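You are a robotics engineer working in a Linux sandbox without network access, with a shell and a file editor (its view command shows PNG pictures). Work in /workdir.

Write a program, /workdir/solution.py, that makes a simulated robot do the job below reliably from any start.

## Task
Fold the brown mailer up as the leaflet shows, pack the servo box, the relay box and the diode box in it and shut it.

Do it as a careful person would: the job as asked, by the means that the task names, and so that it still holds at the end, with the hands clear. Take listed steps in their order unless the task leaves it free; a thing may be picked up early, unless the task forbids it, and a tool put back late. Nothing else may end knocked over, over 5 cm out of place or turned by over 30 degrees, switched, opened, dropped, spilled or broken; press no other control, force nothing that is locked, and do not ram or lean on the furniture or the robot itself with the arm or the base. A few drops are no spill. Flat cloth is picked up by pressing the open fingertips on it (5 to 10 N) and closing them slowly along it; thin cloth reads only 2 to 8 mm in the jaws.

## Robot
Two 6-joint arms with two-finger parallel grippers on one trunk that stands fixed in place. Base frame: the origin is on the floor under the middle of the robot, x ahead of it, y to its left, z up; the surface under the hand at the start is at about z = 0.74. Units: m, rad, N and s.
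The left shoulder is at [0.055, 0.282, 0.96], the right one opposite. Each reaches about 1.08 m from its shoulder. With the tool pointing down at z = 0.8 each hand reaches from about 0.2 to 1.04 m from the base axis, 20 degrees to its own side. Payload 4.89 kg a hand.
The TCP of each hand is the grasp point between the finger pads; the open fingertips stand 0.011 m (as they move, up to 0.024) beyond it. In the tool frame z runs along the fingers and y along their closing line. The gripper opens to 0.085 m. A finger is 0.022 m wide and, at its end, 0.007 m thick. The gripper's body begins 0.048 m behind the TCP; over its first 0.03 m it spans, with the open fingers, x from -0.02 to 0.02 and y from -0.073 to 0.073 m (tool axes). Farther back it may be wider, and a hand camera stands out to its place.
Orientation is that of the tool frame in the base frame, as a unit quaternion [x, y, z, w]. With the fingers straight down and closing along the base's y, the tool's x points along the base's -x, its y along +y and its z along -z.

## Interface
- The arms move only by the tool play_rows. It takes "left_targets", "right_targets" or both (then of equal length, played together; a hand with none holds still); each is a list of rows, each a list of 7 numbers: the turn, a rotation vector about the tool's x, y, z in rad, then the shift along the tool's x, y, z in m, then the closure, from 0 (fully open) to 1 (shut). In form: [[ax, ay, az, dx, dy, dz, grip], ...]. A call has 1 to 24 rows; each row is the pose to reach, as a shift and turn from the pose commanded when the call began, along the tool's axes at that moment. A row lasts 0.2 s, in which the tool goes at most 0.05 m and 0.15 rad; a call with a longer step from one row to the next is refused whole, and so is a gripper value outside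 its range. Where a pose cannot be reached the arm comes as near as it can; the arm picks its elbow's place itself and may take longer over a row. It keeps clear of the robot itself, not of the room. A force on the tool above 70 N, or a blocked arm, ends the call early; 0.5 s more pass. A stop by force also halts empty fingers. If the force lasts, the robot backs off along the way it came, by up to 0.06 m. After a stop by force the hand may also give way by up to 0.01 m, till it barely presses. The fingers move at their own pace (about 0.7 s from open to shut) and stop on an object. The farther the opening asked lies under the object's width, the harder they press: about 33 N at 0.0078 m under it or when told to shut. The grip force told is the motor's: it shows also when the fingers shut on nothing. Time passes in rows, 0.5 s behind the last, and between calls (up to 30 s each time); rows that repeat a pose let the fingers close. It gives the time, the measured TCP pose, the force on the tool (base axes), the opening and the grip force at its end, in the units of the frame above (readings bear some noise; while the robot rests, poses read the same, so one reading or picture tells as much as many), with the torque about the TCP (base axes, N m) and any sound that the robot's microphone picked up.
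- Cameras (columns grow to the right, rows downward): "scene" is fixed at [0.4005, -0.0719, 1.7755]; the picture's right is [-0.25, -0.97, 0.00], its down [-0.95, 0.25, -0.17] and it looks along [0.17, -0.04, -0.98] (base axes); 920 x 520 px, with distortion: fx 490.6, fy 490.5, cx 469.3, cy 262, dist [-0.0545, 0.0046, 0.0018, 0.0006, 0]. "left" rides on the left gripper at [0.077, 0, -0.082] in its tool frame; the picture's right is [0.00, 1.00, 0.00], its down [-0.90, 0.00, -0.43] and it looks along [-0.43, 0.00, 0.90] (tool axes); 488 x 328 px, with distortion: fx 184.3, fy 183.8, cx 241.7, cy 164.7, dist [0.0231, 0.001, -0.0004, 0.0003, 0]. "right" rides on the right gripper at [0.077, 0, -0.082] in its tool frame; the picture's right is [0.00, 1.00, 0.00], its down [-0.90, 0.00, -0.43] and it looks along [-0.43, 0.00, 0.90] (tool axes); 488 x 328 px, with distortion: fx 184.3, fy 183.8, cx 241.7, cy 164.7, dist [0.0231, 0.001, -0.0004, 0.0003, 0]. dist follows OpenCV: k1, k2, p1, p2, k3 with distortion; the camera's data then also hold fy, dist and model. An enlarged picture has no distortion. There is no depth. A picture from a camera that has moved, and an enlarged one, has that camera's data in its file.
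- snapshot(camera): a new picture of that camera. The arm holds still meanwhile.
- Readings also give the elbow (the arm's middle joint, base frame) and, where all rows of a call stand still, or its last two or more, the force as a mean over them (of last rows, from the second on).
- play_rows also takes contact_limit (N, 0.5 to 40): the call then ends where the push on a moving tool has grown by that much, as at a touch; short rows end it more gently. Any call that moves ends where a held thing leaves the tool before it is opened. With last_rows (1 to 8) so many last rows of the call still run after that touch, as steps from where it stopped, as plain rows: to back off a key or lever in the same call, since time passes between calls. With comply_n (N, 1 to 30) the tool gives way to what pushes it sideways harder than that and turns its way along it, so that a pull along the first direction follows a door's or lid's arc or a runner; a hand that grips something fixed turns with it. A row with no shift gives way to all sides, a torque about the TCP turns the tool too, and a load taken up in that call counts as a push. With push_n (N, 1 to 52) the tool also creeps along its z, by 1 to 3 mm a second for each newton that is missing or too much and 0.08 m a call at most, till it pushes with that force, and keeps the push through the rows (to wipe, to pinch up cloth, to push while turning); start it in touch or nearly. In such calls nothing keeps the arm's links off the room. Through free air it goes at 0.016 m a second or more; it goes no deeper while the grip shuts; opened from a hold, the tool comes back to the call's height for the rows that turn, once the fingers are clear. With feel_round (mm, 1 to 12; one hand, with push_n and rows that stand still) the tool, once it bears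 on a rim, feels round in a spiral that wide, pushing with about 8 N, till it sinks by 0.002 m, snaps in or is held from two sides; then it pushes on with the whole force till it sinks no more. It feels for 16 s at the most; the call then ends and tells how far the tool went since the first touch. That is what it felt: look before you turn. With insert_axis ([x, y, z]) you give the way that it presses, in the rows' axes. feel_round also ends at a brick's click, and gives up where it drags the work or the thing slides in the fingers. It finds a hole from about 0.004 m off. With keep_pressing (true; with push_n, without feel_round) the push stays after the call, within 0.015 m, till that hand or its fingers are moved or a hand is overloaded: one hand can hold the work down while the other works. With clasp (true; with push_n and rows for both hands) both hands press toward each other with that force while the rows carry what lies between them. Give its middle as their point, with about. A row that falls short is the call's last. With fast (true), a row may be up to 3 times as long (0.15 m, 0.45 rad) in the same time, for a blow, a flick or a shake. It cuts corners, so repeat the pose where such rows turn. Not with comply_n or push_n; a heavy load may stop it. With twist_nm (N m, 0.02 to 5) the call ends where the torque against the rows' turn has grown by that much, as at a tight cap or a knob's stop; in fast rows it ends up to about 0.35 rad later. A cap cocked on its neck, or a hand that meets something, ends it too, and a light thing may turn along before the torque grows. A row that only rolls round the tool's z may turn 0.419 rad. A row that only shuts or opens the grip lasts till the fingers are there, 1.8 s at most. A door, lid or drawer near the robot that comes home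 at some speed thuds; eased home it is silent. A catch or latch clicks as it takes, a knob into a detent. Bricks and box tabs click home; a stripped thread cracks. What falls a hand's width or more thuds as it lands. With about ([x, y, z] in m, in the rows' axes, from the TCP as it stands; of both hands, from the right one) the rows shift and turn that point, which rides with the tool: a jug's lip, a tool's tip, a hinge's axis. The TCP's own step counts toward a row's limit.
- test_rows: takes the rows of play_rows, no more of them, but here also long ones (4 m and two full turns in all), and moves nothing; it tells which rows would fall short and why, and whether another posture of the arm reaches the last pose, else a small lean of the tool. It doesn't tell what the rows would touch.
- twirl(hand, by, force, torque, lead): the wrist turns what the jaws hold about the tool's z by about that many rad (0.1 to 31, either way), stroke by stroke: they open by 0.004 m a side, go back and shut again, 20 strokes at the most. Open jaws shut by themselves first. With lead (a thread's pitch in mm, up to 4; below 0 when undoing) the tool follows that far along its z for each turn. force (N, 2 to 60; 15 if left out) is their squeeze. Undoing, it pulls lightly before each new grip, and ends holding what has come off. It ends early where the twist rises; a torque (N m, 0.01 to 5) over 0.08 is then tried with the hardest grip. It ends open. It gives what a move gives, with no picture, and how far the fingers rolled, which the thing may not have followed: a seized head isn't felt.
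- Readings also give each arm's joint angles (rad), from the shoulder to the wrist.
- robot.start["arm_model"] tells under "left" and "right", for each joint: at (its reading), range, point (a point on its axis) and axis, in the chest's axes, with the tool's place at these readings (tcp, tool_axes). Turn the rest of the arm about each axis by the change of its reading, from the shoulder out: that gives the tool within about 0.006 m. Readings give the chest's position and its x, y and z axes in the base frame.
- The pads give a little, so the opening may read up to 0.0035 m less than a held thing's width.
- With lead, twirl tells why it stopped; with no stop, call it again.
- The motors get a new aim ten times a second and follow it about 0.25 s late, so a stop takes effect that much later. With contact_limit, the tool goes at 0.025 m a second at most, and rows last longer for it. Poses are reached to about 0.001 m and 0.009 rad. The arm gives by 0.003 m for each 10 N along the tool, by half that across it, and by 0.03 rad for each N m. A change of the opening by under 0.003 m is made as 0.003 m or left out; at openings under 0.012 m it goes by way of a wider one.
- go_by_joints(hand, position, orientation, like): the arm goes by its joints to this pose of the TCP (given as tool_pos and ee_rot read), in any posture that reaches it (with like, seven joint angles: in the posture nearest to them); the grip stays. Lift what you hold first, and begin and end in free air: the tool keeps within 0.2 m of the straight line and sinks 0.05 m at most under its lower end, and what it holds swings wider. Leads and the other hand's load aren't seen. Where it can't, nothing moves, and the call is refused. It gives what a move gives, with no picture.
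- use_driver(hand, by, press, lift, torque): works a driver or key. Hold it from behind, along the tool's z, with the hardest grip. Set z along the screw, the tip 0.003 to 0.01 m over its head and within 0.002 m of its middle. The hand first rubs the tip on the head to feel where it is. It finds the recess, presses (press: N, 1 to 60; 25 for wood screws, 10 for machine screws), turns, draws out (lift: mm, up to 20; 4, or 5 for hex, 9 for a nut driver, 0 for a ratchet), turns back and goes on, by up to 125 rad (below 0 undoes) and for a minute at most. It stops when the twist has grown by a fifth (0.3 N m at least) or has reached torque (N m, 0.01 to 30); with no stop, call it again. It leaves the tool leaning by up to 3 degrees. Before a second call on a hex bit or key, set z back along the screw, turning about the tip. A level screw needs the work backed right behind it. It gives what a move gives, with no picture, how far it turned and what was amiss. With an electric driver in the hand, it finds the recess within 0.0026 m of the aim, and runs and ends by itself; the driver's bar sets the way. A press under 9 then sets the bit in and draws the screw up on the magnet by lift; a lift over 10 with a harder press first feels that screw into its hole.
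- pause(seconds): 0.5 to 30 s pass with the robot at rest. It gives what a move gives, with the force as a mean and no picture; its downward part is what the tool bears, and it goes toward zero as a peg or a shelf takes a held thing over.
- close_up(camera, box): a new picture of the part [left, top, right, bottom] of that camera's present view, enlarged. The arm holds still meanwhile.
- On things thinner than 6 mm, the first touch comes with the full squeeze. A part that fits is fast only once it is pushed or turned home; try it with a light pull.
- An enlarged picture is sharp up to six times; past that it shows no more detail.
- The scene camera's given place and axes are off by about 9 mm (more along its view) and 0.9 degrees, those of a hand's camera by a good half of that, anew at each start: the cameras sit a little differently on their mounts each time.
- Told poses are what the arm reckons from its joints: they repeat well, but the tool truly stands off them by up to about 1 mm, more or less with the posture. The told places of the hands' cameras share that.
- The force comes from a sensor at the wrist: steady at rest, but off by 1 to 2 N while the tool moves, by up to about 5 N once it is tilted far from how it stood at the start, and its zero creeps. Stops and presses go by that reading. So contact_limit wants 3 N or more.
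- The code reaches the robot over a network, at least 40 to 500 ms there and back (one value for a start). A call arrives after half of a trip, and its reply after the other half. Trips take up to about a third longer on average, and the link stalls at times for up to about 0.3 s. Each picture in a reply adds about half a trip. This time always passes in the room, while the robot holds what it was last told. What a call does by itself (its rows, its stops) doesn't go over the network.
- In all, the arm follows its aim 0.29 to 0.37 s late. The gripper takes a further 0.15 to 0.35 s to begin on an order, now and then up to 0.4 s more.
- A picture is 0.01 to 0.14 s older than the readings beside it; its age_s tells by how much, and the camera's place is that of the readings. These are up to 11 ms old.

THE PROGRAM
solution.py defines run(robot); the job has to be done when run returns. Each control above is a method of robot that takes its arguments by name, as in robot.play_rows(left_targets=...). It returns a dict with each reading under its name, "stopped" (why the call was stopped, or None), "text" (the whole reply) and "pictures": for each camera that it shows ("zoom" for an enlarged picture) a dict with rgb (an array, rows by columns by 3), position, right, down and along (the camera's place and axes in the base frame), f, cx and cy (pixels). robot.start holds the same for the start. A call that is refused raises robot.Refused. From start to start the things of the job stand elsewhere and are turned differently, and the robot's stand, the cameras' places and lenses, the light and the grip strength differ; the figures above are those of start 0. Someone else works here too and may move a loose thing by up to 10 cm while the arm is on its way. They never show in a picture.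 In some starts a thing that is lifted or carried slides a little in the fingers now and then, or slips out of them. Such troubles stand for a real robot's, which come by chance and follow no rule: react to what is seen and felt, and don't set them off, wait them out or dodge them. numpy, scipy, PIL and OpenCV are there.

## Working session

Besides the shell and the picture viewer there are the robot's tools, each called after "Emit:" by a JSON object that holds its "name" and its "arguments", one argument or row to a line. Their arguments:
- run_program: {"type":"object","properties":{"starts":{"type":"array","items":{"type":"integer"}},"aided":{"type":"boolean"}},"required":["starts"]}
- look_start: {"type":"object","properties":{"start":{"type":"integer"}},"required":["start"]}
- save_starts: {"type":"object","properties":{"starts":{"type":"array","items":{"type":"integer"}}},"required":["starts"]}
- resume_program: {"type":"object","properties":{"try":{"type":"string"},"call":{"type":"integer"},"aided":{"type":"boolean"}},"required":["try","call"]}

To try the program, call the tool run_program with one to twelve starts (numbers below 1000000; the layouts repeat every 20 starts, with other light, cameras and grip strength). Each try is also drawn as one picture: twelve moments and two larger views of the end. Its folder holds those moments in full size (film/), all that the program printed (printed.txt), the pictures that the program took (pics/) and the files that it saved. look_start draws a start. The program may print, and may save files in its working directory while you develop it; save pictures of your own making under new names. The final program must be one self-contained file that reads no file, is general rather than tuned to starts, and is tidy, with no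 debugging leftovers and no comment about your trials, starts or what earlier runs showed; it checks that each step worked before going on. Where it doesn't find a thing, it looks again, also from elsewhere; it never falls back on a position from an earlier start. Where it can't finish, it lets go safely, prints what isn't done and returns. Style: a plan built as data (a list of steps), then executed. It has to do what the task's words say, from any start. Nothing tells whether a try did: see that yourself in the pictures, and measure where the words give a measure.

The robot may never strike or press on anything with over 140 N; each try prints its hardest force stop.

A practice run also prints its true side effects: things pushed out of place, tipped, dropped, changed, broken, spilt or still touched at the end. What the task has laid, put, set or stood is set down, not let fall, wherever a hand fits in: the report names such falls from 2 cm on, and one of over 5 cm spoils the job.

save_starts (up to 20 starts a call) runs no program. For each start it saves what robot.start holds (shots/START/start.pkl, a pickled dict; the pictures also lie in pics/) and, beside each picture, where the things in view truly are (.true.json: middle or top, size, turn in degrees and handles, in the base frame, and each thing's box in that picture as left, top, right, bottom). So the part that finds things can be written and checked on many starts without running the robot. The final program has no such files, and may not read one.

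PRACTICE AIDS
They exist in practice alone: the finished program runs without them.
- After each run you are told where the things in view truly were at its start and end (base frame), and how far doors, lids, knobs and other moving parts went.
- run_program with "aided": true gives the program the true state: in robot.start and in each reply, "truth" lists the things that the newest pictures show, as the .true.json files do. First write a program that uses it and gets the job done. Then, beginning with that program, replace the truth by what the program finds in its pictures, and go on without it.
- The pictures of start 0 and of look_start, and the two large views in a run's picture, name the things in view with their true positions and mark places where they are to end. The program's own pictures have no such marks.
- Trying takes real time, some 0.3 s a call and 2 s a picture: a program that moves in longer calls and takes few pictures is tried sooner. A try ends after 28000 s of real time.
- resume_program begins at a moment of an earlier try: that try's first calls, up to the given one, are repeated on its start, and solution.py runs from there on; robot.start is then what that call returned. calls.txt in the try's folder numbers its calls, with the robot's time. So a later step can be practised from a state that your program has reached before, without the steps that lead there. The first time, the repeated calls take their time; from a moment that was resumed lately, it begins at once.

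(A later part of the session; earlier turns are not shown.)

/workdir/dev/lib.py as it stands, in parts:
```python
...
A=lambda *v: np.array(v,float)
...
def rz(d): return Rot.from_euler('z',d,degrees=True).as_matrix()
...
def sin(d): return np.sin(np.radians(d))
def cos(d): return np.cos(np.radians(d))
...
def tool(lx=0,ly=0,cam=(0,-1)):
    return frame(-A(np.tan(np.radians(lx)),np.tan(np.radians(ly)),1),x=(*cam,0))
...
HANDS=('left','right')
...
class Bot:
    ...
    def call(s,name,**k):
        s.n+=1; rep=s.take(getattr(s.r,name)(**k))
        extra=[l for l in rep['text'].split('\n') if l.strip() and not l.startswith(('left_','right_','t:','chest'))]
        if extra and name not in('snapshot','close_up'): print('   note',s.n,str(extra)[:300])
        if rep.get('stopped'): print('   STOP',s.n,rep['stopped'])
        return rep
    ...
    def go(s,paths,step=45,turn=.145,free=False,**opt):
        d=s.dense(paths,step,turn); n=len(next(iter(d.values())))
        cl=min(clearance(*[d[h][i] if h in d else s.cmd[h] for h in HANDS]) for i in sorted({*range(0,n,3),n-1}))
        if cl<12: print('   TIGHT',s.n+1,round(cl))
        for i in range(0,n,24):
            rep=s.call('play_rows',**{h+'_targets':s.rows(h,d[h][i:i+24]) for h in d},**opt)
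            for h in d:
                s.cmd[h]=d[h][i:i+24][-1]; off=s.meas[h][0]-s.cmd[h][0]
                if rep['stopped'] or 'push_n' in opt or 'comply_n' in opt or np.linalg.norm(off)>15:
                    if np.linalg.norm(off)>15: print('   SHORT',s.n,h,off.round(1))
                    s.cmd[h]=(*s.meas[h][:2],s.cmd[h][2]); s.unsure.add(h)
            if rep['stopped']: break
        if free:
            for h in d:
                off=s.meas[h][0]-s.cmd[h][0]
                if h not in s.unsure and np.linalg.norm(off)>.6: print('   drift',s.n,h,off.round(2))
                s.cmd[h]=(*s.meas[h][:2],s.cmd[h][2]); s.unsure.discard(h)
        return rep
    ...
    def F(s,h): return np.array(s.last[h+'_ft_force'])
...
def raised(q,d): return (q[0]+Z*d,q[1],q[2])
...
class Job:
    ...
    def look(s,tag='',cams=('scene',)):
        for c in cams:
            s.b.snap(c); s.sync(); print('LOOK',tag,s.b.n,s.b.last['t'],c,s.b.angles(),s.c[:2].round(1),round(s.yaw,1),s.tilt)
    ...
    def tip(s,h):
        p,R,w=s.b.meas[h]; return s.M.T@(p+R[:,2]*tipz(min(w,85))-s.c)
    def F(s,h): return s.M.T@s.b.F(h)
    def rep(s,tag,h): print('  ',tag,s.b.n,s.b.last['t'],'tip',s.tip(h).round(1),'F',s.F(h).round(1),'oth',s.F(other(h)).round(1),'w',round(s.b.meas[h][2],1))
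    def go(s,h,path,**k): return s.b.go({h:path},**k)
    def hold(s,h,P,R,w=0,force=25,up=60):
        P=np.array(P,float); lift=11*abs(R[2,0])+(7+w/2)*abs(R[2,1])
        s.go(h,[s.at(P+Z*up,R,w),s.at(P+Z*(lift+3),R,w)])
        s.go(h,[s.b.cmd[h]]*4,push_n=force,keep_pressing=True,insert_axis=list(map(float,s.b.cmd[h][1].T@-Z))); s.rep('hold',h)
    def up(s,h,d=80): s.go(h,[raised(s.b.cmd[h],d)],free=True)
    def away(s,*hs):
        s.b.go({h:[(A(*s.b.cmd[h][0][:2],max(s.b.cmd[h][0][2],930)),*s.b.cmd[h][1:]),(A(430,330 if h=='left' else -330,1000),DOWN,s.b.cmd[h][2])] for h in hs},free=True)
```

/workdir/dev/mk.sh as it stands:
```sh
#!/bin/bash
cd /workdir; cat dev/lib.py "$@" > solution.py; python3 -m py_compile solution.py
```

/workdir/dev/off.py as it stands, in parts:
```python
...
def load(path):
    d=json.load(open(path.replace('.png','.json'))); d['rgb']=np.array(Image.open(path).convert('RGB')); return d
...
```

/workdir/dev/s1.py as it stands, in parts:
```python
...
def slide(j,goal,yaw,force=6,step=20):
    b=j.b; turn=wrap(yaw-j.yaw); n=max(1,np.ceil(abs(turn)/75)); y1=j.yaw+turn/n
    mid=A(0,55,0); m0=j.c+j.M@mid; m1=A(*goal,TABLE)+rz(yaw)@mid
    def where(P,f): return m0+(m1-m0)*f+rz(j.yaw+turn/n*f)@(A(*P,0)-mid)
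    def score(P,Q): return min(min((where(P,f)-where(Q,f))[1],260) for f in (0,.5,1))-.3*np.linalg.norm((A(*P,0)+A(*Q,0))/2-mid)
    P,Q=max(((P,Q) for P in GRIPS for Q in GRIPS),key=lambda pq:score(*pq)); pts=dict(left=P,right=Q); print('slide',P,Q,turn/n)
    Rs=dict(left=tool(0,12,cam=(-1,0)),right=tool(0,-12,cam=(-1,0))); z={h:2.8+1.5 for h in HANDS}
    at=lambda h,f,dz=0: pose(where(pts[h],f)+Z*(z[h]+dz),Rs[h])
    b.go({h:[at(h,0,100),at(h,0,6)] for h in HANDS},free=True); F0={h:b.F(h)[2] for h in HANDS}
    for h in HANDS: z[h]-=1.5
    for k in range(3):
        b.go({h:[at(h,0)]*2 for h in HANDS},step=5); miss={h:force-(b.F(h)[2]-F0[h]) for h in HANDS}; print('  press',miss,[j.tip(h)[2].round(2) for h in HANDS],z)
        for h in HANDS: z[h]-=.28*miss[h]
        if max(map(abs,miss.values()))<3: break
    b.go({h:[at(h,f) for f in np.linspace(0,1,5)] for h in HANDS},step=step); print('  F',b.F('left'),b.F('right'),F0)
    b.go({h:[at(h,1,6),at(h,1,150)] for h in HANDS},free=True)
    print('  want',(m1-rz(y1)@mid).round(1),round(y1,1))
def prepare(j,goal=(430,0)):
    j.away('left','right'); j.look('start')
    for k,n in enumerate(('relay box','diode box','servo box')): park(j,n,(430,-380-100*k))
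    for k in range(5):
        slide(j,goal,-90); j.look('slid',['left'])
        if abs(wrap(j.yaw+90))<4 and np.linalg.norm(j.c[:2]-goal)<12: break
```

Emit:
{"name": "run_program", "arguments": {
  "starts": [2,0,16],
  "aided": true
}}

```text
start 2: the program ran to its end; ended at 58 s after 30 calls; force stops 0; side effects: none; picture: runs/014_start2/film.png
truly, at the start (base frame, m): brown mailer middle [0.519, -0.056, 0.741], turned -68.0 degrees; servo box middle [0.644, 0.207, 0.75], turned 37.0 degrees; brown mailer inside top [0.523, -0.054, 0.743], turned -68.0 degrees; relay box middle [0.381, -0.24, 0.75], turned -66.0 degrees; diode box middle [0.72, -0.198, 0.75], turned 166.0 degrees; brown mailer left inner wall middle [0.451, 0.113, 0.741], turned to 0.0 degrees (shut 90.0, open 0.0); brown mailer left back ear middle [0.554, 0.075, 0.741], turned to 0.0 degrees (shut 90.0, open 0.0); brown mailer left wall top middle [0.463, 0.083, 0.741], turned to 0.0 degrees (shut 90.0, open 0.0); brown mailer left lid wing middle [0.635, 0.097, 0.741], turned to 0.0 degrees (shut 90.0, open 0.0); brown mailer left outer wall middle [0.475, 0.053, 0.741], turned to -0.0 degrees (shut 90.0, open 0.0); brown mailer left front ear middle [0.403, 0.014, 0.741], turned to -0.0 degrees (shut 90.0, open 0.0); brown mailer right inner wall middle [0.587, -0.224, 0.741], turned to 0.0 degrees (shut 90.0, open 0.0); brown mailer back wall middle [0.596, -0.025, 0.741], turned to -0.0 degrees (shut 90.0, open 0.0); brown mailer lid middle [0.671, 0.006, 0.741], turned to -0.0 degrees (shut 90.0, open 0.0); brown mailer right wall top middle [0.575, -0.195, 0.741], turned to 0.0 degrees (shut 90.0, open 0.0); brown mailer tuck flap middle [0.743,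 0.035, 0.741], turned to -0.0 degrees (shut 90.0, open 0.0)
truly, at the end (base frame, m): brown mailer middle [0.438, -0.006, 0.742], turned -87.0 degrees; brown mailer inside top [0.442, -0.006, 0.743], turned -87.0 degrees; relay box middle [0.43, -0.38, 0.75], turned -90.0 degrees; diode box middle [0.798, -0.136, 0.75], turned 127.0 degrees; brown mailer left inner wall middle [0.429, 0.175, 0.741], turned to 0.1 degrees (shut 90.0, open 0.0); brown mailer right back ear middle [0.526, -0.11, 0.742], turned to 0.0 degrees (shut 90.0, open 0.0); brown mailer left wall top middle [0.43, 0.143, 0.742], turned to -0.1 degrees (shut 90.0, open 0.0); brown mailer right outer wall middle [0.445, -0.123, 0.742], turned to 0.0 degrees (shut 90.0, open 0.0); brown mailer left outer wall middle [0.432, 0.111, 0.742], turned to 0.0 degrees (shut 90.0, open 0.0); brown mailer right wall top middle [0.447, -0.156, 0.742], turned to -0.1 degrees (shut 90.0, open 0.0); brown mailer right inner wall middle [0.448, -0.188, 0.742], turned to 0.1 degrees (shut 90.0, open 0.0); brown mailer right lid wing middle [0.609, -0.095, 0.742], turned to 0.0 degrees (shut 90.0, open 0.0); brown mailer back wall middle [0.522, -0.002, 0.741], turned to 0.0 degrees (shut 90.0, open 0.0); brown mailer left back ear middle [0.514, 0.107, 0.742], turned to 0.0 degrees (shut 90.0, open 0.0); brown mailer left front ear middle [0.351, 0.098, 0.742], turned to 0.1 degrees (shut 90.0, open 0.0); brown mailer right front ear middle [0.363, -0.119, 0.742], turned to 0.0 degrees (shut 90.0, open 0.0)
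truly, parts that move: brown mailer left inner wall turns from 90 (shut) to 0 (open) degrees: 0 at the start, 0 to 0.1 on the way, 0.1 at the end; brown mailer left back ear turns from 90 (shut) to 0 (open) degrees: 0 at the start, 0 to 0 on the way, 0 at the end; brown mailer left wall top turns from 90 (shut) to 0 (open) degrees: 0 at the start, -0.1 to 0 on the way, -0.1 at the end; brown mailer left lid wing turns from 90 (shut) to 0 (open) degrees: 0 at the start, 0 to 0 on the way, 0 at the end; brown mailer left outer wall turns from 90 (shut) to 0 (open) degrees: -0 at the start, -0 to -0 on the way, 0 at the end; brown mailer left front ear turns from 90 (shut) to 0 (open) degrees: -0 at the start, -0 to 0.1 on the way, 0.1 at the end; brown mailer right inner wall turns from 90 (shut) to 0 (open) degrees: 0 at the start, 0 to 0.2 on the way, 0.1 at the end; brown mailer back wall turns from 90 (shut) to 0 (open) degrees: -0 at the start, -0 to -0 on the way, 0 at the end
 turn about the tool's z of: [3.316, -2.618]", "right joints allow a turn about the tool's z of: [2.967, -2.967]"]
  press {'left': np.float64(3.1999999999999997), 'right': np.float64(2.3)} [np.float64(2.88), np.float64(2.98)] {'left': np.float64(1.0919999999999999), 'right': np.float64(0.9519999999999997)}
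   note 21 ["left joints allow a turn about the tool's z of: [3.316, -2.618]", "right joints allow a turn about the tool's z of: [2.967, -2.967]"]
  press {'left': np.float64(2.1), 'right': np.float64(1.5999999999999996)} [np.float64(2.78), np.float64(2.78)] {'left': np.float64(0.19599999999999984), 'right': np.float64(0.3079999999999997)}
   note 22 ["left joints allow a turn about the tool's z of: [3.316, -2.793]", "right joints allow a turn about the tool's z of: [2.793, -3.142]"]
  F [ 1.4 -1.6  5.1] [2.6 0.1 6.6] {'left': np.float64(0.4), 'right': np.float64(0.5)}
   note 23 ["left joints allow a turn about the tool's z of: [3.316, -2.793]", "right joints allow a turn about the tool's z of: [2.793, -3.142]"]
   drift 23 right [-0.1  -0.22 -0.6 ]
  want [430.   0. 740.] -90.0
LOOK slid 24 49.0 left  [450.2 -16.1] -82.8 0
slide (-180, 0) (108, 80) -7.1989235135228
   note 25 ["left joints allow a turn about the tool's z of: [3.142, -2.793]", "right joints allow a turn about the tool's z of: [2.793, -3.142]"]
   drift 25 right [-0.48  0.8   0.66]
   note 26 ["left joints allow a turn about the tool's z of: [3.142, -2.793]", "right joints allow a turn about the tool's z of: [2.793, -3.142]"]
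  press {'left': np.float64(5.2), 'right': np.float64(3.8)} [np.float64(3.15), np.float64(3.06)] {'left': 2.8, 'right': 2.8}
   note 27 ["left joints allow a turn about the tool's z of: [3.142, -2.793]", "right joints allow a turn about the tool's z of: [2.793, -3.142]"]
  press {'left': np.float64(1.6000000000000005), 'right': np.float64(1.5999999999999996)} [np.float64(2.75), np.float64(2.86)] {'left': np.float64(1.3439999999999996), 'right': np.float64(1.7359999999999998)}
   note 28 ["left joints allow a turn about the tool's z of: [3.142, -2.793]", "right joints allow a turn about the tool's z of: [2.793, -3.316]"]
  F [-0.7 -2.   5. ] [ 1.9 -0.5  3.5] {'left': np.float64(0.4), 'right': np.float64(0.0)}
   note 29 ["left joints allow a turn about the tool's z of: [3.142, -2.793]", "right joints allow a turn about the tool's z of: [2.793, -3.316]"]
   drift 29 right [-0.3  -0.52 -0.43]
  want [430.   0. 740.] -90.0
LOOK slid 30 57.6 left  [438.4  -6. ] -87.0 0

start 0: the program ran to its end; ended at 96 s after 48 calls; force stops 0; side effects: none; picture: runs/014_start0/film.png
truly, at the start (base frame, m): brown mailer middle [0.5, 0.003, 0.741], turned 60.0 degrees; servo box middle [0.686, 0.195, 0.75], turned -132.0 degrees; brown mailer inside top [0.496, 0.005, 0.743], turned 60.0 degrees; relay box middle [0.629, -0.172, 0.75], turned -85.0 degrees; diode box middle [0.833, -0.203, 0.75], turned -136.0 degrees; brown mailer right inner wall middle [0.592, 0.16, 0.741], turned to 0.0 degrees (shut 90.0, open 0.0); brown mailer right wall top middle [0.576, 0.132, 0.741], turned to 0.0 degrees (shut 90.0, open 0.0); brown mailer right outer wall middle [0.559, 0.104, 0.741], turned to -0.0 degrees (shut 90.0, open 0.0); brown mailer right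 back ear middle [0.484, 0.138, 0.741], turned to 0.0 degrees (shut 90.0, open 0.0); brown mailer right lid wing middle [0.407, 0.171, 0.741], turned to 0.0 degrees (shut 90.0, open 0.0); brown mailer right front ear middle [0.625, 0.055, 0.741], turned to -0.0 degrees (shut 90.0, open 0.0); brown mailer back wall middle [0.428, 0.045, 0.741], turned to -0.0 degrees (shut 90.0, open 0.0); mailer leaflet middle [0.902, 0.082, 0.873], turned -80.0 degrees; brown mailer lid middle [0.358, 0.086, 0.741], turned to -0.0 degrees (shut 90.0, open 0.0); brown mailer front wall middle [0.571, -0.039, 0.741], turned to 0.0 degrees (shut 90.0, open 0.0); brown mailer left front ear middle [0.515, -0.132, 0.741], turned to -0.0 degrees (shut 90.0, open 0.0)
truly, at the end (base frame, m): brown mailer middle [0.427, -0.015, 0.742], turned -79.0 degrees; servo box middle [0.431, -0.58, 0.75], turned -90.0 degrees; brown mailer inside top [0.431, -0.014, 0.743], turned -79.0 degrees; relay box middle [0.429, -0.38, 0.75], turned -90.0 degrees; diode box middle [0.43, -0.48, 0.75], turned -90.0 degrees; brown mailer left back ear middle [0.486, 0.107, 0.742], turned to -0.0 degrees (shut 90.0, open 0.0); brown mailer right inner wall middle [0.461, -0.193, 0.742], turned to 0.1 degrees (shut 90.0, open 0.0); brown mailer right wall top middle [0.455, -0.162, 0.742], turned to -0.1 degrees (shut 90.0, open 0.0); brown mailer right outer wall middle [0.449, -0.13, 0.742], turned to -0.0 degrees (shut 90.0, open 0.0); brown mailer left lid wing middle [0.57, 0.113, 0.742], turned to 0.4 degrees (shut 90.0, open 0.0); brown mailer right front ear middle [0.367, -0.137, 0.742], turned to 0.0 degrees (shut 90.0, open 0.0); brown mailer left outer wall middle [0.404, 0.1, 0.742], turned to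 0.0 degrees (shut 90.0, open 0.0); brown mailer back wall middle [0.508, 0.001, 0.742], turned to -0.0 degrees (shut 90.0, open 0.0); brown mailer left wall top middle [0.398, 0.132, 0.742], turned to -0.1 degrees (shut 90.0, open 0.0); brown mailer lid middle [0.588, 0.016, 0.742], turned to 0.1 degrees (shut 90.0, open 0.0); brown mailer right back ear middle [0.528, -0.106, 0.742], turned to 0.4 degrees (shut 90.0, open 0.0)
truly, parts that move: brown mailer right inner wall turns from 90 (shut) to 0 (open) degrees: 0 at the start, 0 to 0.2 on the way, 0.1 at the end; brown mailer right wall top turns from 90 (shut) to 0 (open) degrees: 0 at the start, -0.1 to 0.4 on the way, -0.1 at the end; brown mailer right outer wall turns from 90 (shut) to 0 (open) degrees: -0 at the start, -0 to 0.1 on the way, -0 at the end; brown mailer right back ear turns from 90 (shut) to 0 (open) degrees: 0 at the start, 0 to 0.4 on the way, 0.4 at the end; brown mailer right lid wing turns from 90 (shut) to 0 (open) degrees: 0 at the start, 0 to 0.4 on the way, 0.4 at the end; brown mailer right front ear turns from 90 (shut) to 0 (open) degrees: -0 at the start, -0 to 0.1 on the way, 0 at the end; brown mailer back wall turns from 90 (shut) to 0 (open) degrees: -0 at the start, -0 to 0.1 on the way, -0 at the end; brown mailer lid turns from 90 (shut) to 0 (open) degrees: -0 at the start, -0.1 to 0.1 on the way, 0.1 at the end
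 "right joints allow a turn about the tool's z of: [2.793, -3.142]"]
  press {'left': np.float64(1.0), 'right': np.float64(1.2000000000000002)} [np.float64(3.06), np.float64(3.05)] {'left': np.float64(1.7639999999999996), 'right': np.float64(1.876)}
   note 39 ["left joints allow a turn about the tool's z of: [3.142, -2.793]", "right joints allow a turn about the tool's z of: [2.793, -3.142]"]
  F [-3.   2.8  8.5] [2.8 0.2 4.7] {'left': np.float64(-0.5), 'right': np.float64(0.3)}
   note 40 ["left joints allow a turn about the tool's z of: [3.142, -2.793]", "right joints allow a turn about the tool's z of: [2.793, -3.142]"]
   drift 40 left [ 0.    0.52 -0.62]
   drift 40 right [-1.2  -0.72 -0.18]
  want [430.   0. 740.] -90.0
LOOK slid 41 84.8 left  [429.9 -44.2] -57.9 0
slide (-108, 80) (180, 0) -32.11715449732162
   note 42 ["left joints allow a turn about the tool's z of: [3.316, -2.618]", "right joints allow a turn about the tool's z of: [2.967, -3.142]"]
   drift 42 right [ 1.16  0.8  -0.44]
   note 43 ["left joints allow a turn about the tool's z of: [3.316, -2.618]", "right joints allow a turn about the tool's z of: [2.967, -3.142]"]
  press {'left': np.float64(5.7), 'right': np.float64(4.3)} [np.float64(3.47), np.float64(3.76)] {'left': 2.8, 'right': 2.8}
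   note 44 ["left joints allow a turn about the tool's z of: [3.316, -2.618]", "right joints allow a turn about the tool's z of: [2.967, -3.142]"]
  press {'left': np.float64(2.2), 'right': np.float64(3.3000000000000003)} [np.float64(3.07), np.float64(3.56)] {'left': np.float64(1.2039999999999995), 'right': np.float64(1.5959999999999999)}
   note 45 ["left joints allow a turn about the tool's z of: [3.316, -2.618]", "right joints allow a turn about the tool's z of: [2.967, -3.142]"]
  press {'left': np.float64(1.2000000000000002), 'right': np.float64(0.5)} [np.float64(2.97), np.float64(3.36)] {'left': np.float64(0.5879999999999994), 'right': np.float64(0.6719999999999997)}
   note 46 ["left joints allow a turn about the tool's z of: [3.316, -2.793]", "right joints allow a turn about the tool's z of: [2.793, -3.142]"]
  F [-3.5  0.7  6.5] [3.6 0.4 6.3] {'left': np.float64(-0.3), 'right': np.float64(0.2)}
   note 47 ["left joints allow a turn about the tool's z of: [3.316, -2.793]", "right joints allow a turn about the tool's z of: [2.793, -3.142]"]
   drift 47 left [-0.3  -0.18  0.71]
   drift 47 right [-1.8  -0.42 -0.07]
  want [430.   0. 740.] -90.0
LOOK slid 48 95.9 left  [426.9 -15. ] -79.1 0

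start 16: the program ran to its end; ended at 70 s after 40 calls; force stops 0; side effects: none; picture: runs/014_start16/film.png
truly, at the start (base frame, m): brown mailer middle [0.403, -0.027, 0.741], turned -130.0 degrees; servo box middle [0.584, 0.199, 0.75], turned -93.0 degrees; brown mailer inside top [0.406, -0.029, 0.743], turned -130.0 degrees; relay box middle [0.402, -0.273, 0.75], turned 152.0 degrees; diode box middle [0.574, -0.308, 0.75], turned 114.0 degrees; brown mailer left inner wall middle [0.519, 0.114, 0.741], turned to 0.0 degrees (shut 90.0, open 0.0); brown mailer left wall top middle [0.498, 0.089, 0.741], turned to 0.0 degrees (shut 90.0, open 0.0); brown mailer left outer wall middle [0.478, 0.064, 0.741], turned to -0.0 degrees (shut 90.0, open 0.0); brown mailer left back ear middle [0.535, 0.005, 0.741], turned to 0.0 degrees (shut 90.0, open 0.0); brown mailer left front ear middle [0.409, 0.109, 0.741], turned to -0.0 degrees (shut 90.0, open 0.0); brown mailer right lid wing middle [0.468, -0.207, 0.741], turned to 0.0 degrees (shut 90.0, open 0.0); brown mailer left lid wing middle [0.593, -0.056, 0.741], turned to 0.0 degrees (shut 90.0, open 0.0); brown mailer tuck flap middle [0.59, -0.181, 0.741], turned to -0.0 degrees (shut 90.0, open 0.0); brown mailer back wall middle [0.467, -0.079, 0.741], turned to -0.0 degrees (shut 90.0, open 0.0); brown mailer lid middle [0.53, -0.131, 0.741], turned to -0.0 degrees (shut 90.0, open 0.0); mailer leaflet middle [0.839, -0.036, 0.873], turned -69.0 degrees
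truly, at the end (base frame, m): brown mailer middle [0.432, 0.001, 0.742], turned -92.0 degrees; brown mailer inside top [0.436, 0.001, 0.743], turned -92.0 degrees; relay box middle [0.429, -0.38, 0.75], turned 90.0 degrees; diode box middle [0.43, -0.48, 0.75], turned 90.0 degrees; brown mailer right back ear middle [0.51, -0.11, 0.741], turned to 0.0 degrees (shut 90.0, open 0.0); brown mailer left inner wall middle [0.437, 0.183, 0.741], turned to 0.1 degrees (shut 90.0, open 0.0); brown mailer left wall top middle [0.436, 0.151, 0.742], turned to -0.1 degrees (shut 90.0, open 0.0); brown mailer left outer wall middle [0.435, 0.119, 0.742], turned to 0.0 degrees (shut 90.0, open 0.0); brown mailer right outer wall middle [0.428, -0.116, 0.742], turned to 0.0 degrees (shut 90.0, open 0.0); brown mailer right lid wing middle [0.594, -0.102, 0.742], turned to 0.6 degrees (shut 90.0, open 0.0); brown mailer right wall top middle [0.427, -0.149, 0.742], turned to -0.0 degrees (shut 90.0, open 0.0); brown mailer left front ear middle [0.353, 0.112, 0.742], turned to 0.0 degrees (shut 90.0, open 0.0); brown mailer right inner wall middle [0.426, -0.18, 0.742], turned to -0.0 degrees (shut 90.0, open 0.0); brown mailer back wall middle [0.515, -0.001, 0.742], turned to -0.0 degrees (shut 90.0, open 0.0); brown mailer left back ear middle [0.517, 0.107, 0.742], turned to 0.0 degrees (shut 90.0, open 0.0); brown mailer lid middle [0.596, -0.004, 0.742], turned to 0.0 degrees (shut 90.0, open 0.0)
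truly, parts that move: brown mailer left inner wall turns from 90 (shut) to 0 (open) degrees: 0 at the start, 0 to 0.2 on the way, 0.1 at the end; brown mailer left wall top turns from 90 (shut) to 0 (open) degrees: 0 at the start, -0.1 to 0 on the way, -0.1 at the end; brown mailer left outer wall turns from 90 (shut) to 0 (open) degrees: -0 at the start, -0 to -0 on the way, 0 at the end; brown mailer left back ear turns from 90 (shut) to 0 (open) degrees: 0 at the start, 0 to 0 on the way, 0 at the end; brown mailer left front ear turns from 90 (shut) to 0 (open) degrees: -0 at the start, -0 to -0 on the way, 0 at the end; brown mailer right lid wing turns from 90 (shut) to 0 (open) degrees: 0 at the start, 0 to 0.6 on the way, 0.6 at the end; brown mailer left lid wing turns from 90 (shut) to 0 (open) degrees: 0 at the start, 0 to 0 on the way, 0 at the end; brown mailer tuck flap turns from 90 (shut) to 0 (open) degrees: -0 at the start, -0 to -0 on the way, 0 at the end
 -0.02 -0.74]
  want [430.   0. 740.] -90.0
LOOK slid 29 55.5 left  [422.6   3.5] -100.0 0
slide (-180, 0) (108, 80) 10.01975850961719
   note 30 ["left joints allow a turn about the tool's z of: [3.142, -2.793]", "right joints allow a turn about the tool's z of: [2.793, -3.316]"]
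   drift 30 right [-0.2  -0.14  0.76]
   note 31 ["left joints allow a turn about the tool's z of: [3.142, -2.793]", "right joints allow a turn about the tool's z of: [2.793, -3.316]"]
  press {'left': np.float64(3.8), 'right': np.float64(3.0)} [np.float64(3.79), np.float64(3.44)] {'left': 2.8, 'right': 2.8}
   note 32 ["left joints allow a turn about the tool's z of: [3.142, -2.793]", "right joints allow a turn about the tool's z of: [2.793, -3.316]"]
  press {'left': np.float64(1.0), 'right': np.float64(0.5999999999999996)} [np.float64(3.39), np.float64(3.24)] {'left': np.float64(1.7359999999999998), 'right': np.float64(1.9599999999999997)}
   note 33 ["left joints allow a turn about the tool's z of: [3.142, -2.793]", "right joints allow a turn about the tool's z of: [2.793, -3.316]"]
  F [ 2.1 -0.2  4.9] [-2.2 -2.   6.2] {'left': np.float64(-0.2), 'right': np.float64(-0.2)}
   note 34 ["left joints allow a turn about the tool's z of: [3.142, -2.793]", "right joints allow a turn about the tool's z of: [2.793, -3.316]"]
   drift 34 right [-0.4   0.08 -0.83]
  want [430.   0. 740.] -90.0
LOOK slid 35 63.5 left  [428.4   2.1] -94.4 0
slide (-180, 0) (108, 80) 4.378432527875191
   note 36 ["left joints allow a turn about the tool's z of: [3.142, -2.793]", "right joints allow a turn about the tool's z of: [2.793, -3.316]"]
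   drift 36 left [-0.14  0.3   0.66]
   drift 36 right [0.28 1.23 1.26]
   note 37 ["left joints allow a turn about the tool's z of: [3.142, -2.793]", "right joints allow a turn about the tool's z of: [2.793, -3.316]"]
  press {'left': np.float64(1.0), 'right': np.float64(2.8)} [np.float64(3.25), np.float64(3.38)] {'left': 2.8, 'right': 2.8}
   note 38 ["left joints allow a turn about the tool's z of: [3.142, -2.793]", "right joints allow a turn about the tool's z of: [2.793, -3.316]"]
  F [2.2 0.7 4.9] [-1.9 -2.   5.7] {'left': np.float64(0.1), 'right': np.float64(0.0)}
   note 39 ["left joints allow a turn about the tool's z of: [3.142, -2.793]", "right joints allow a turn about the tool's z of: [2.793, -3.316]"]
   drift 39 left [ 0.1  -0.98 -0.36]
   drift 39 right [-0.3  -0.52 -0.86]
  want [430.   0. 740.] -90.0
LOOK slid 40 70.2 left  [431.6   1. ] -91.7 0
```

```bash
cd /workdir; sed -i "s/('left_','right_','t:','chest'))\]/('left_','right_','t:','chest','left joints allow','right joints allow'))]/; s/if h not in s.unsure and np.linalg.norm(off)>.6/if h not in s.unsure and np.linalg.norm(off)>2/" dev/lib.py
python3 - <<'EOF'
s=open('/workdir/dev/s1.py').read()
s=s.replace("; print('  press',miss,[j.tip(h)[2].round(2) for h in HANDS],z)","").replace(".28*miss",".42*miss").replace("print('slide',P,Q,turn/n)","c0,y0=j.c,j.yaw").replace("print('  F',b.F('left'),b.F('right'),F0)","print('  F',b.F('left'),b.F('right'))")
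s=s.replace("    print('  want',(m1-rz(y1)@mid).round(1),round(y1,1))","    j.look('slid',['left']); print('  want',(m1-m0)[:2].round(1),round(y1-y0,1),'got',(j.c+j.M@mid-m0)[:2].round(1),round(j.yaw-y0,1))")
s=s.replace("slide(j,goal,-90); j.look('slid',['left'])","slide(j,goal,-90)")
open('/workdir/dev/s1.py','w').write(s)
EOF
cat > dev/s2.py <<'EOF'
def edge_lift(j,h,piv,out,length,top,want=7,step=5):
    b=j.b; R=tool(cam=out[:2])
    def at(phi,rad,dz): return j.at(piv+(out*cos(phi)+Z*sin(phi))*rad+(out*sin(phi)-Z*cos(phi))*1.4+out*11+Z*dz,R)
    j.go(h,[at(0,length+9,60),at(0,length+9,5)],free=True); F0=j.F(h); dz=-1.5
    for k in range(3):
        j.go(h,[at(0,length+9,dz)],step=4); f=(j.F(h)-F0)[2]; j.rep('down',h)
        if f>1.5: break
        dz-=1.2
    z0=j.tip(h)[2]; dz+=max(0,(f-3)*.4); rad=length-3
    for k in range(4):
        j.go(h,[at(0,rad,dz)],step=4); f=(j.F(h)-F0)@out; j.rep('edge',h)
        if f>want-1: break
        rad-=np.clip((want-f)*.45,.8,2.5)
    print('   rad',rad,'dz',dz,'z0',z0)
    for a,c in ((0,top/2),(top/2,top)):
        j.go(h,[at(p,rad,z0) for p in np.linspace(a,c,5)[1:]],step=step); j.rep('lift',h)
    return at(top,length+14,0)
def pusher(j,piv,out,phi,rad,depth,R):
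    # vertical finger, narrow side leading; its leading bottom corner lies `depth` under the point of the outer face
    return j.at(piv+(out*cos(phi)+Z*sin(phi))*rad+(out*sin(phi)-Z*cos(phi))*1.4+out*11-Z*depth,R)
EOF
cat > dev/e6.py <<'EOF'
def run(robot):
    j=Job(robot); b=j.b; j.look('',['left'])
    slide(j,(430,0),-70,force=16)
    slide(j,(430,0),-100,force=2.5)
    slide(j,(480,0),j.yaw,force=10,step=8)
    slide(j,(405,0),-88,force=28,step=45)
    j.hold('left',(0,15,2.8),tool(-35,15,cam=(0,1)))
    h='right'; piv=A(35,-54,1.4); R=tool(cam=(0,-1))
    off=edge_lift(j,h,piv,-Y,57.3,55)
    j.go(h,[off]); j.look('lifted',['left'])
    P=lambda phi,rad,d: pusher(j,piv,-Y,phi,rad,d,R)
    j.go(h,[P(25,68,0),P(15,66,8)],free=True); j.go(h,[P(18,55,10)],step=5); j.rep('touch',h)
    j.go(h,[P(p,55.5,12) for p in range(25,61,5)],step=8); j.rep(60,h); j.look('60',['left'])
    j.go(h,[P(p,56.5,12) for p in range(65,91,5)]+[P(p,46,0) for p in range(100,131,10)],step=10); j.rep(130,h); j.look('130',['left'])
    for p in (150,160,168):
        j.go(h,[P(p,46,0)],step=4); j.rep(p,h); j.look(p,['left'])
    j.go(h,[P(p,46,0) for p in (140,110,90,70)]+[raised(P(70,46,0),60)],step=20,free=True); j.look('FW',['left'])
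EOF
dev/mk.sh dev/s1.py dev/s2.py dev/e6.py
```

```text
(no output)
```

Emit:
{"name": "resume_program", "arguments": {
  "try": "014_start16",
  "call": 40,
  "aided": true
}}

```text
start 16: the program ran to its end; ended at 138 s after 50 calls; force stops 1, the hardest at 70 N; side effects: none; picture: runs/015_start16/film.png
truly, at the start (base frame, m): brown mailer middle [0.403, -0.027, 0.741], turned -130.0 degrees; servo box middle [0.584, 0.199, 0.75], turned -93.0 degrees; brown mailer inside top [0.406, -0.029, 0.743], turned -130.0 degrees; relay box middle [0.402, -0.273, 0.75], turned 152.0 degrees; diode box middle [0.574, -0.308, 0.75], turned 114.0 degrees; brown mailer left inner wall middle [0.519, 0.114, 0.741], turned to 0.0 degrees (shut 90.0, open 0.0); brown mailer left wall top middle [0.498, 0.089, 0.741], turned to 0.0 degrees (shut 90.0, open 0.0); brown mailer left outer wall middle [0.478, 0.064, 0.741], turned to -0.0 degrees (shut 90.0, open 0.0); brown mailer left back ear middle [0.535, 0.005, 0.741], turned to 0.0 degrees (shut 90.0, open 0.0); brown mailer left front ear middle [0.409, 0.109, 0.741], turned to -0.0 degrees (shut 90.0, open 0.0); brown mailer right lid wing middle [0.468, -0.207, 0.741], turned to 0.0 degrees (shut 90.0, open 0.0); brown mailer left lid wing middle [0.593, -0.056, 0.741], turned to 0.0 degrees (shut 90.0, open 0.0); brown mailer tuck flap middle [0.59, -0.181, 0.741], turned to -0.0 degrees (shut 90.0, open 0.0); brown mailer back wall middle [0.467, -0.079, 0.741], turned to -0.0 degrees (shut 90.0, open 0.0); brown mailer lid middle [0.53, -0.131, 0.741], turned to -0.0 degrees (shut 90.0, open 0.0); mailer leaflet middle [0.839, -0.036, 0.873], turned -69.0 degrees
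truly, at the end (base frame, m): brown mailer middle [0.43, 0.002, 0.742], turned -88.0 degrees; servo box middle [0.428, -0.579, 0.75], turned -90.0 degrees; brown mailer inside top [0.434, 0.002, 0.743], turned -88.0 degrees; relay box middle [0.429, -0.38, 0.75], turned 90.0 degrees; diode box middle [0.43, -0.48, 0.75], turned 90.0 degrees; brown mailer back wall middle [0.514, 0.005, 0.741], turned to 0.0 degrees (shut 90.0, open 0.0); brown mailer left outer wall middle [0.426, 0.119, 0.742], turned to 0.0 degrees (shut 90.0, open 0.0); brown mailer front wall middle [0.348, -0.001, 0.742], turned to -0.0 degrees (shut 90.0, open 0.0); brown mailer left back ear middle [0.508, 0.113, 0.742], turned to 0.1 degrees (shut 90.0, open 0.0); brown mailer left front ear middle [0.345, 0.107, 0.742], turned to 0.2 degrees (shut 90.0, open 0.0); brown mailer left wall top middle [0.425, 0.152, 0.742], turned to -0.1 degrees (shut 90.0, open 0.0); brown mailer right front ear middle [0.353, -0.11, 0.742], turned to 0.3 degrees (shut 90.0, open 0.0); brown mailer right outer wall middle [0.435, -0.116, 0.742], turned to 0.2 degrees (shut 90.0, open 0.0); brown mailer left inner wall middle [0.424, 0.183, 0.742], turned to 0.1 degrees (shut 90.0, open 0.0); brown mailer right back ear middle [0.516, -0.104, 0.742], turned to 0.0 degrees (shut 90.0, open 0.0); brown mailer lid middle [0.595, 0.008, 0.742], turned to 0.0 degrees (shut 90.0, open 0.0)
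truly, parts that move: brown mailer left inner wall turns from 90 (shut) to 0 (open) degrees: 0 at the start, 0 to 0.5 on the way, 0.1 at the end; brown mailer left wall top turns from 90 (shut) to 0 (open) degrees: 0 at the start, -0.4 to 0.2 on the way, -0.1 at the end; brown mailer left outer wall turns from 90 (shut) to 0 (open) degrees: -0 at the start, -0.1 to 0.1 on the way, 0 at the end; brown mailer left back ear turns from 90 (shut) to 0 (open) degrees: 0 at the start, -0.1 to 0.1 on the way, 0.1 at the end; brown mailer left front ear turns from 90 (shut) to 0 (open) degrees: -0 at the start, -0 to 0.2 on the way, 0.2 at the end; brown mailer right lid wing turns from 90 (shut) to 0 (open) degrees: 0 at the start, 0 to 0.6 on the way, 0.6 at the end; brown mailer left lid wing turns from 90 (shut) to 0 (open) degrees: 0 at the start, 0 to 0.1 on the way, 0.1 at the end; brown mailer tuck flap turns from 90 (shut) to 0 (open) degrees: -0 at the start, -0 to -0 on the way, 0 at the end
0.5 -0.6] oth [ 0.5  0.1 -0.3] w 0.0
   note 27 ['stops so far: 1, the hardest at 70 N']
   note 28 ['stops so far: 1, the hardest at 70 N']
   down 28 112.6 tip [  34.7 -130.4    0.1] F [ 1.  -0.5  5.5] oth [ 0.3 -0.3 -1.3] w 0.0
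   note 29 ['stops so far: 1, the hardest at 70 N']
   edge 29 114.2 tip [  35.1 -118.8    0.2] F [ 0.3 -1.   4.2] oth [ 0.7 -0.6 -0.9] w 0.0
   note 30 ['stops so far: 1, the hardest at 70 N']
   edge 30 115.1 tip [  35.1 -116.7    0. ] F [ 0.5 -2.4  5.5] oth [ 0.5 -0.5 -0.5] w 0.0
   note 31 ['stops so far: 1, the hardest at 70 N']
   edge 31 116.1 tip [  35.3 -115.7   -0.1] F [ 0.1 -2.8  4.1] oth [ 0.1 -0.3 -1.1] w 0.0
   note 32 ['stops so far: 1, the hardest at 70 N']
   edge 32 117.0 tip [  35.3 -114.1    0. ] F [ 0.  -2.3  4.4] oth [ 0.3 -0.6 -0.6] w 0.0
   rad 46.26081934754565 dz -0.5399999999999998 z0 0.13748590913178305
   note 33 ['stops so far: 1, the hardest at 70 N']
   lift 33 119.4 tip [  35.3 -106.2   21.7] F [ 0.4 -0.   0.1] oth [ 0.7 -0.7 -1.2] w 0.0
   note 34 ['stops so far: 1, the hardest at 70 N']
   lift 34 121.7 tip [ 35.1 -92.7  38.7] F [0.4 0.4 0.1] oth [ 0.8 -0.  -1.4] w 0.0
   note 35 ['stops so far: 1, the hardest at 70 N']
LOOK lifted 36 122.7 left  [430.2   1.9] -87.9 0
   note 37 ['stops so far: 1, the hardest at 70 N']
   note 38 ['stops so far: 1, the hardest at 70 N']
   touch 38 125.3 tip [  34.7 -118.     7.1] F [0.5 0.1 0.2] oth [ 0.7 -0.1 -1. ] w 0.0
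   note 39 ['stops so far: 1, the hardest at 70 N']
   60 39 127.6 tip [ 34.8 -94.   36.2] F [ 0.3 -0.  -0.2] oth [ 0.6  0.1 -1. ] w 0.0
LOOK 60 40 127.6 left  [430.3   2. ] -87.9 0
   note 41 ['stops so far: 1, the hardest at 70 N']
   130 41 130.5 tip [ 34.6 -36.3  36.9] F [0.1 0.1 0.1] oth [ 0.7  0.1 -1. ] w 0.0
LOOK 130 42 130.5 left  [430.3   2. ] -87.9 0
   TIGHT 43 2
   note 43 ['stops so far: 1, the hardest at 70 N']
   150 43 132.1 tip [ 34.9 -25.8  25.2] F [0.2 0.1 0.1] oth [ 0.8 -0.2 -1. ] w 0.0
LOOK 150 44 132.1 left  [430.3   2. ] -87.8 0
   TIGHT 45 2
   note 45 ['stops so far: 1, the hardest at 70 N']
   160 45 133.6 tip [ 35.3 -22.5  18.1] F [0.  0.2 0.4] oth [ 0.7  0.1 -1.3] w 0.0
LOOK 160 46 133.6 left  [430.3   2. ] -87.8 0
   TIGHT 47 2
   note 47 ['stops so far: 1, the hardest at 70 N']
   168 47 134.8 tip [ 34.7 -20.7  12. ] F [0.4 0.2 0.1] oth [ 0.5 -0.2 -1.3] w 0.0
LOOK 168 48 134.8 left  [430.3   2. ] -87.8 0
   TIGHT 49 3
   note 49 ['stops so far: 1, the hardest at 70 N']
LOOK FW 50 137.4 left  [430.2   1.9] -87.9 0
```

```bash
cd /workdir; grep -v "stops so far" runs/015_start16/printed.txt | head -40; sed -i "s/'left joints allow','right joints allow'/'left joints allow','right joints allow','stops so far'/" dev/lib.py
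```

```text
LOOK  1 70.2 left  [431.6   1. ] -91.7 0
   STOP 5 stopped in row 5 (right hand): the force on the tool passed its limit at 70 N (the readings are from after the stop); the commanded pose is now the measured one
   SHORT 5 left [21.7 -6.1  7.3]
   SHORT 5 right [-27.5  -7.2   6.7]
  F [ 0.7 -0.7  0.7] [0.  1.9 6.4]
LOOK slid 7 78.4 left  [428.3   4. ] -83.5 0
  want [-4.9 19.5] 21.7 got [-3.7 10.9] 8.2
  F [-1.7 -0.1  3.9] [ 2.  -0.1  2.4]
LOOK slid 12 85.3 left  [427.    0.3] -89.3 0
  want [  1.2 -19.8] -16.5 got [-0.9 -9.2] -5.8
  F [-6.   1.3 12.7] [-3.7 -1.6 10.3]
LOOK slid 18 94.0 left  [467.6   1. ] -87.9 0
  want [53.  -0.3] 0.0 got [40.6  2. ] 1.4
  F [ 9.7  1.6 23.6] [12.3 -0.8 25.6]
LOOK slid 24 102.5 left  [419.8   1. ] -88.7 0
  want [-62.6  -1.1] -0.1 got [-47.9  -0.8] -0.8
   SHORT 25 left [-2.2 15.1 57.8]
   SHORT 26 left [  0.3  -0.2 -23.8]
   hold 26 109.1 tip [-15.7  12.3  45.6] F [ 0.2 -0.5 -0.6] oth [ 0.5  0.1 -0.3] w 0.0
   down 28 112.6 tip [  34.7 -130.4    0.1] F [ 1.  -0.5  5.5] oth [ 0.3 -0.3 -1.3] w 0.0
   edge 29 114.2 tip [  35.1 -118.8    0.2] F [ 0.3 -1.   4.2] oth [ 0.7 -0.6 -0.9] w 0.0
   edge 30 115.1 tip [  35.1 -116.7    0. ] F [ 0.5 -2.4  5.5] oth [ 0.5 -0.5 -0.5] w 0.0
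   edge 31 116.1 tip [  35.3 -115.7   -0.1] F [ 0.1 -2.8  4.1] oth [ 0.1 -0.3 -1.1] w 0.0
   edge 32 117.0 tip [  35.3 -114.1    0. ] F [ 0.  -2.3  4.4] oth [ 0.3 -0.6 -0.6] w 0.0
   rad 46.26081934754565 dz -0.5399999999999998 z0 0.13748590913178305
   lift 33 119.4 tip [  35.3 -106.2   21.7] F [ 0.4 -0.   0.1] oth [ 0.7 -0.7 -1.2] w 0.0
   lift 34 121.7 tip [ 35.1 -92.7  38.7] F [0.4 0.4 0.1] oth [ 0.8 -0.  -1.4] w 0.0
LOOK lifted 36 122.7 left  [430.2   1.9] -87.9 0
   touch 38 125.3 tip [  34.7 -118.     7.1] F [0.5 0.1 0.2] oth [ 0.7 -0.1 -1. ] w 0.0
   60 39 127.6 tip [ 34.8 -94.   36.2] F [ 0.3 -0.  -0.2] oth [ 0.6  0.1 -1. ] w 0.0
LOOK 60 40 127.6 left  [430.3   2. ] -87.9 0
   130 41 130.5 tip [ 34.6 -36.3  36.9] F [0.1 0.1 0.1] oth [ 0.7  0.1 -1. ] w 0.0
LOOK 130 42 130.5 left  [430.3   2. ] -87.9 0
   TIGHT 43 2
   150 43 132.1 tip [ 34.9 -25.8  25.2] F [0.2 0.1 0.1] oth [ 0.8 -0.2 -1. ] w 0.0
LOOK 150 44 132.1 left  [430.3   2. ] -87.8 0
   TIGHT 45 2
   160 45 133.6 tip [ 35.3 -22.5  18.1] F [0.  0.2 0.4] oth [ 0.7  0.1 -1.3] w 0.0
LOOK 160 46 133.6 left  [430.3   2. ] -87.8 0
   TIGHT 47 2
```

View /workdir/runs/015_start16/film.png

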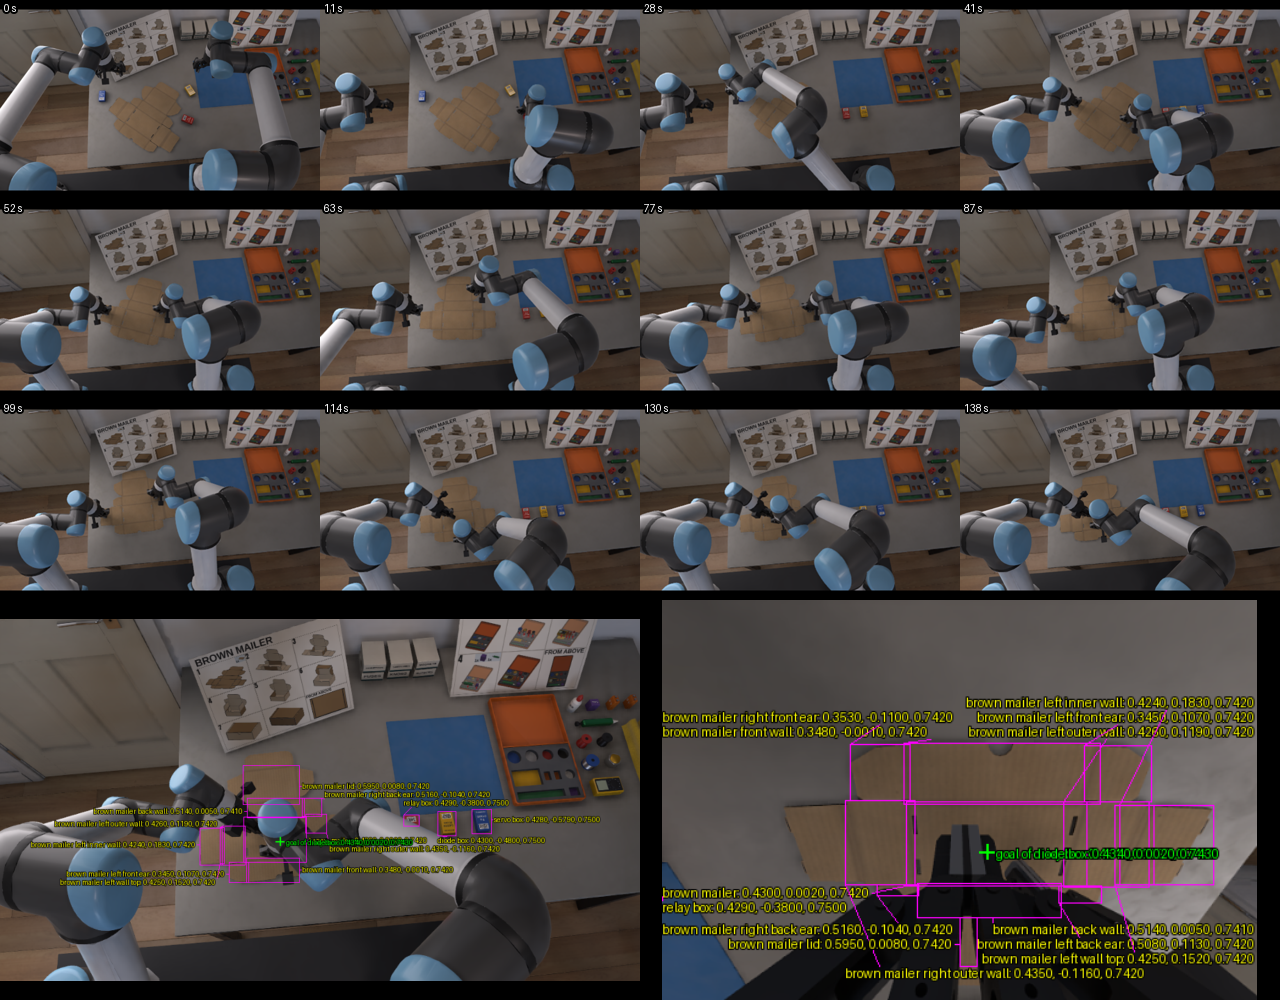

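```bash
cd /workdir; python3 - <<'EOF'
import pickle
s=pickle.load(open('shots/16/start.pkl','rb'))
print(s['text'][:1500]); print(s['arm_model']['left'])
EOF
python3 - <<'EOF'
s=open('/workdir/dev/lib.py').read()
s=s.replace("print('   SHORT',s.n,h,off.round(1))","print('   SHORT',s.n,h,off.round(1),s.last[h+'_joint angles'])")
open('/workdir/dev/lib.py','w').write(s)
EOF
cat > dev/s2.py <<'EOF'
def polar(piv,out,phi,rad,off=1.4,up=Z): return piv+(out*cos(phi)+up*sin(phi))*rad+(out*sin(phi)-up*cos(phi))*off
def edge_lift(j,h,piv,out,length,top,R,want=7,sag=0,step=5):
    b=j.b
    def at(phi,rad,dz): return j.at(polar(piv,out,phi,rad)+out*11+Z*dz,R)
    j.go(h,[at(0,length+8,100),at(0,length+8,5)],free=True); F0=j.F(h); dz=-1.2
    for k in range(3):
        j.go(h,[at(0,length+8,dz)],step=4); f=(j.F(h)-F0)[2]; j.rep('down',h)
        if f>1.5: break
        dz-=1.2
    z0=j.tip(h)[2]; dz+=max(0,(f-2.5)*.4); rad=length-want*.4
    for k in range(3):
        j.go(h,[at(0,rad,dz)],step=4); f=(j.F(h)-F0)@out; j.rep('edge',h)
        if f>want-1: break
        rad-=np.clip((want-f)*.45,.8,2.5)
    print('   rad',rad,'dz',dz,'z0',z0)
    for a,c in ((0,top/2),(top/2,top)):
        j.go(h,[at(p,rad-sag*min(1,p/15),z0) for p in np.linspace(a,c,5)[1:]],step=step); j.rep('lift',h)
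    return at(top,length+14,0)
def front_wall(j):
    j.hold('left',(30,25,2.8),tool(-35,15))
    h='right'; piv=A(45,-54,1.4); R=tool()
    off=edge_lift(j,h,piv,-Y,57.3,55,R)
    j.go(h,[off]); j.look('lifted',['left'])
    P=lambda phi,rad,d: j.at(polar(piv,-Y,phi,rad)-Y*11-Z*d,R)
    j.go(h,[P(25,68,0),P(15,66,8)],free=True); j.go(h,[P(18,55,10)],step=5); j.rep('touch',h)
    j.go(h,[P(p,55.5,12) for p in range(25,61,5)],step=8); j.rep(60,h); j.look('60',['left'])
    j.go(h,[P(p,56.5,12) for p in range(65,91,5)]+[P(p,46,0) for p in range(100,131,10)],step=10); j.rep(130,h); j.look('130',['left'])
    for p in (150,160,168):
        j.go(h,[P(p,46,0)],step=4); j.rep(p,h); j.look(p,['left'])
    j.go(h,[P(p,46,0) for p in (140,110,90,70)]+[raised(P(70,46,0),100)],step=20,free=True); j.look('FW',['left'])
def back_wall(j):
    j.up('left',100)
    j.hold('left',(-140,0,2.8),tool(-30,0,cam=(-1,0)),w=85,up=100)
    h='right'; piv=A(-20,54,1.4); R=tool()
    off=edge_lift(j,h,piv,Y,213.8,30,R,want=4.5,sag=4,step=10); j.look('held',['left'])
    j.go(h,[off]); j.look('lifted',['left'])
EOF
cat > dev/e6.py <<'EOF'
def run(robot):
    j=Job(robot); b=j.b; j.look('',['left']); j.away('right')
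    front_wall(j); back_wall(j)
EOF
dev/mk.sh dev/s1.py dev/s2.py dev/e6.py
```

```text
t: 0.0
left_tool_pos: [0.5535, 0.0886, 1.0579]
left_ee_rot: [0.0, 1.0, -0.001, 0.0]
left_ft_force: [0.0, 0.0, 0.0]
left_ft_torque: [0.0, 0.0, 0.0]
left_gripper_width: 0.0852
left_finger_force: 0.0
left_joint angles: [0.365, 0.223, 0.0, 1.539, 1.763, 1.569, 0.365]
left_elbow: [0.146, 0.3799, 1.3739]
right_tool_pos: [0.5488, -0.3551, 1.0473]
right_ee_rot: [0.0, 1.0, 0.0, 0.0]
right_ft_force: [0.0, 0.0, 0.0]
right_ft_torque: [0.0, 0.0, 0.0]
right_gripper_width: 0.0852
right_finger_force: 0.1
right_joint angles: [-0.143, -0.014, 0.0, 1.831, 1.817, 1.571, -0.143]
right_elbow: [0.0551, -0.412, 1.3852]
chest position: [-0.0, -0.0002, 0.9599]
chest axes: [[1.0, 0.0004, 0.0], [-0.0004, 1.0, 0.0], [0.0, 0.0, 1.0]]
{'at': [0.36408, 0.22393, 0.0, 1.53868, 1.76348, 1.56992, 0.3639], 'range': [[-2.96706, 2.96706], [-1.65806, 1.95477], [0.0, 0.0], [0.03491, 2.86234], [-1.15192, 4.76475], [-2.96706, 2.96706], [-3.05433, 3.05433]], 'point': [[0.06, 0.42, 0.0], [0.0109, 0.291, 0.0], [0.0109, 0.291, 0.0], [0.1457, 0.3799, 0.4144], [0.5053, 0.2429, 0.3397], [0.4601, 0.1242, 0.3397], [0.5536, 0.0884, 0.2398]], 'axis': [[0.0, 0.0, -1.0], [0.356, 0.9345, 0.0], [0.0, 0.0, 0.0], [0.356, 0.9345, 0.0], [-0.356, -0.9345, 0.0], [0.9345, -0.356, 0.001], [-0.0006, 0.0013, 1.0]], 'slides': [False, False, False, False, False, False, False], 'tcp': [0.5537, 0.0883, 0.0978], 'tool_axes': [[-1.0, 0.0001, -0.0006], [0.0001, 1.0, -0.0013], [0.0006, -0.0013, -1.0]]}
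```

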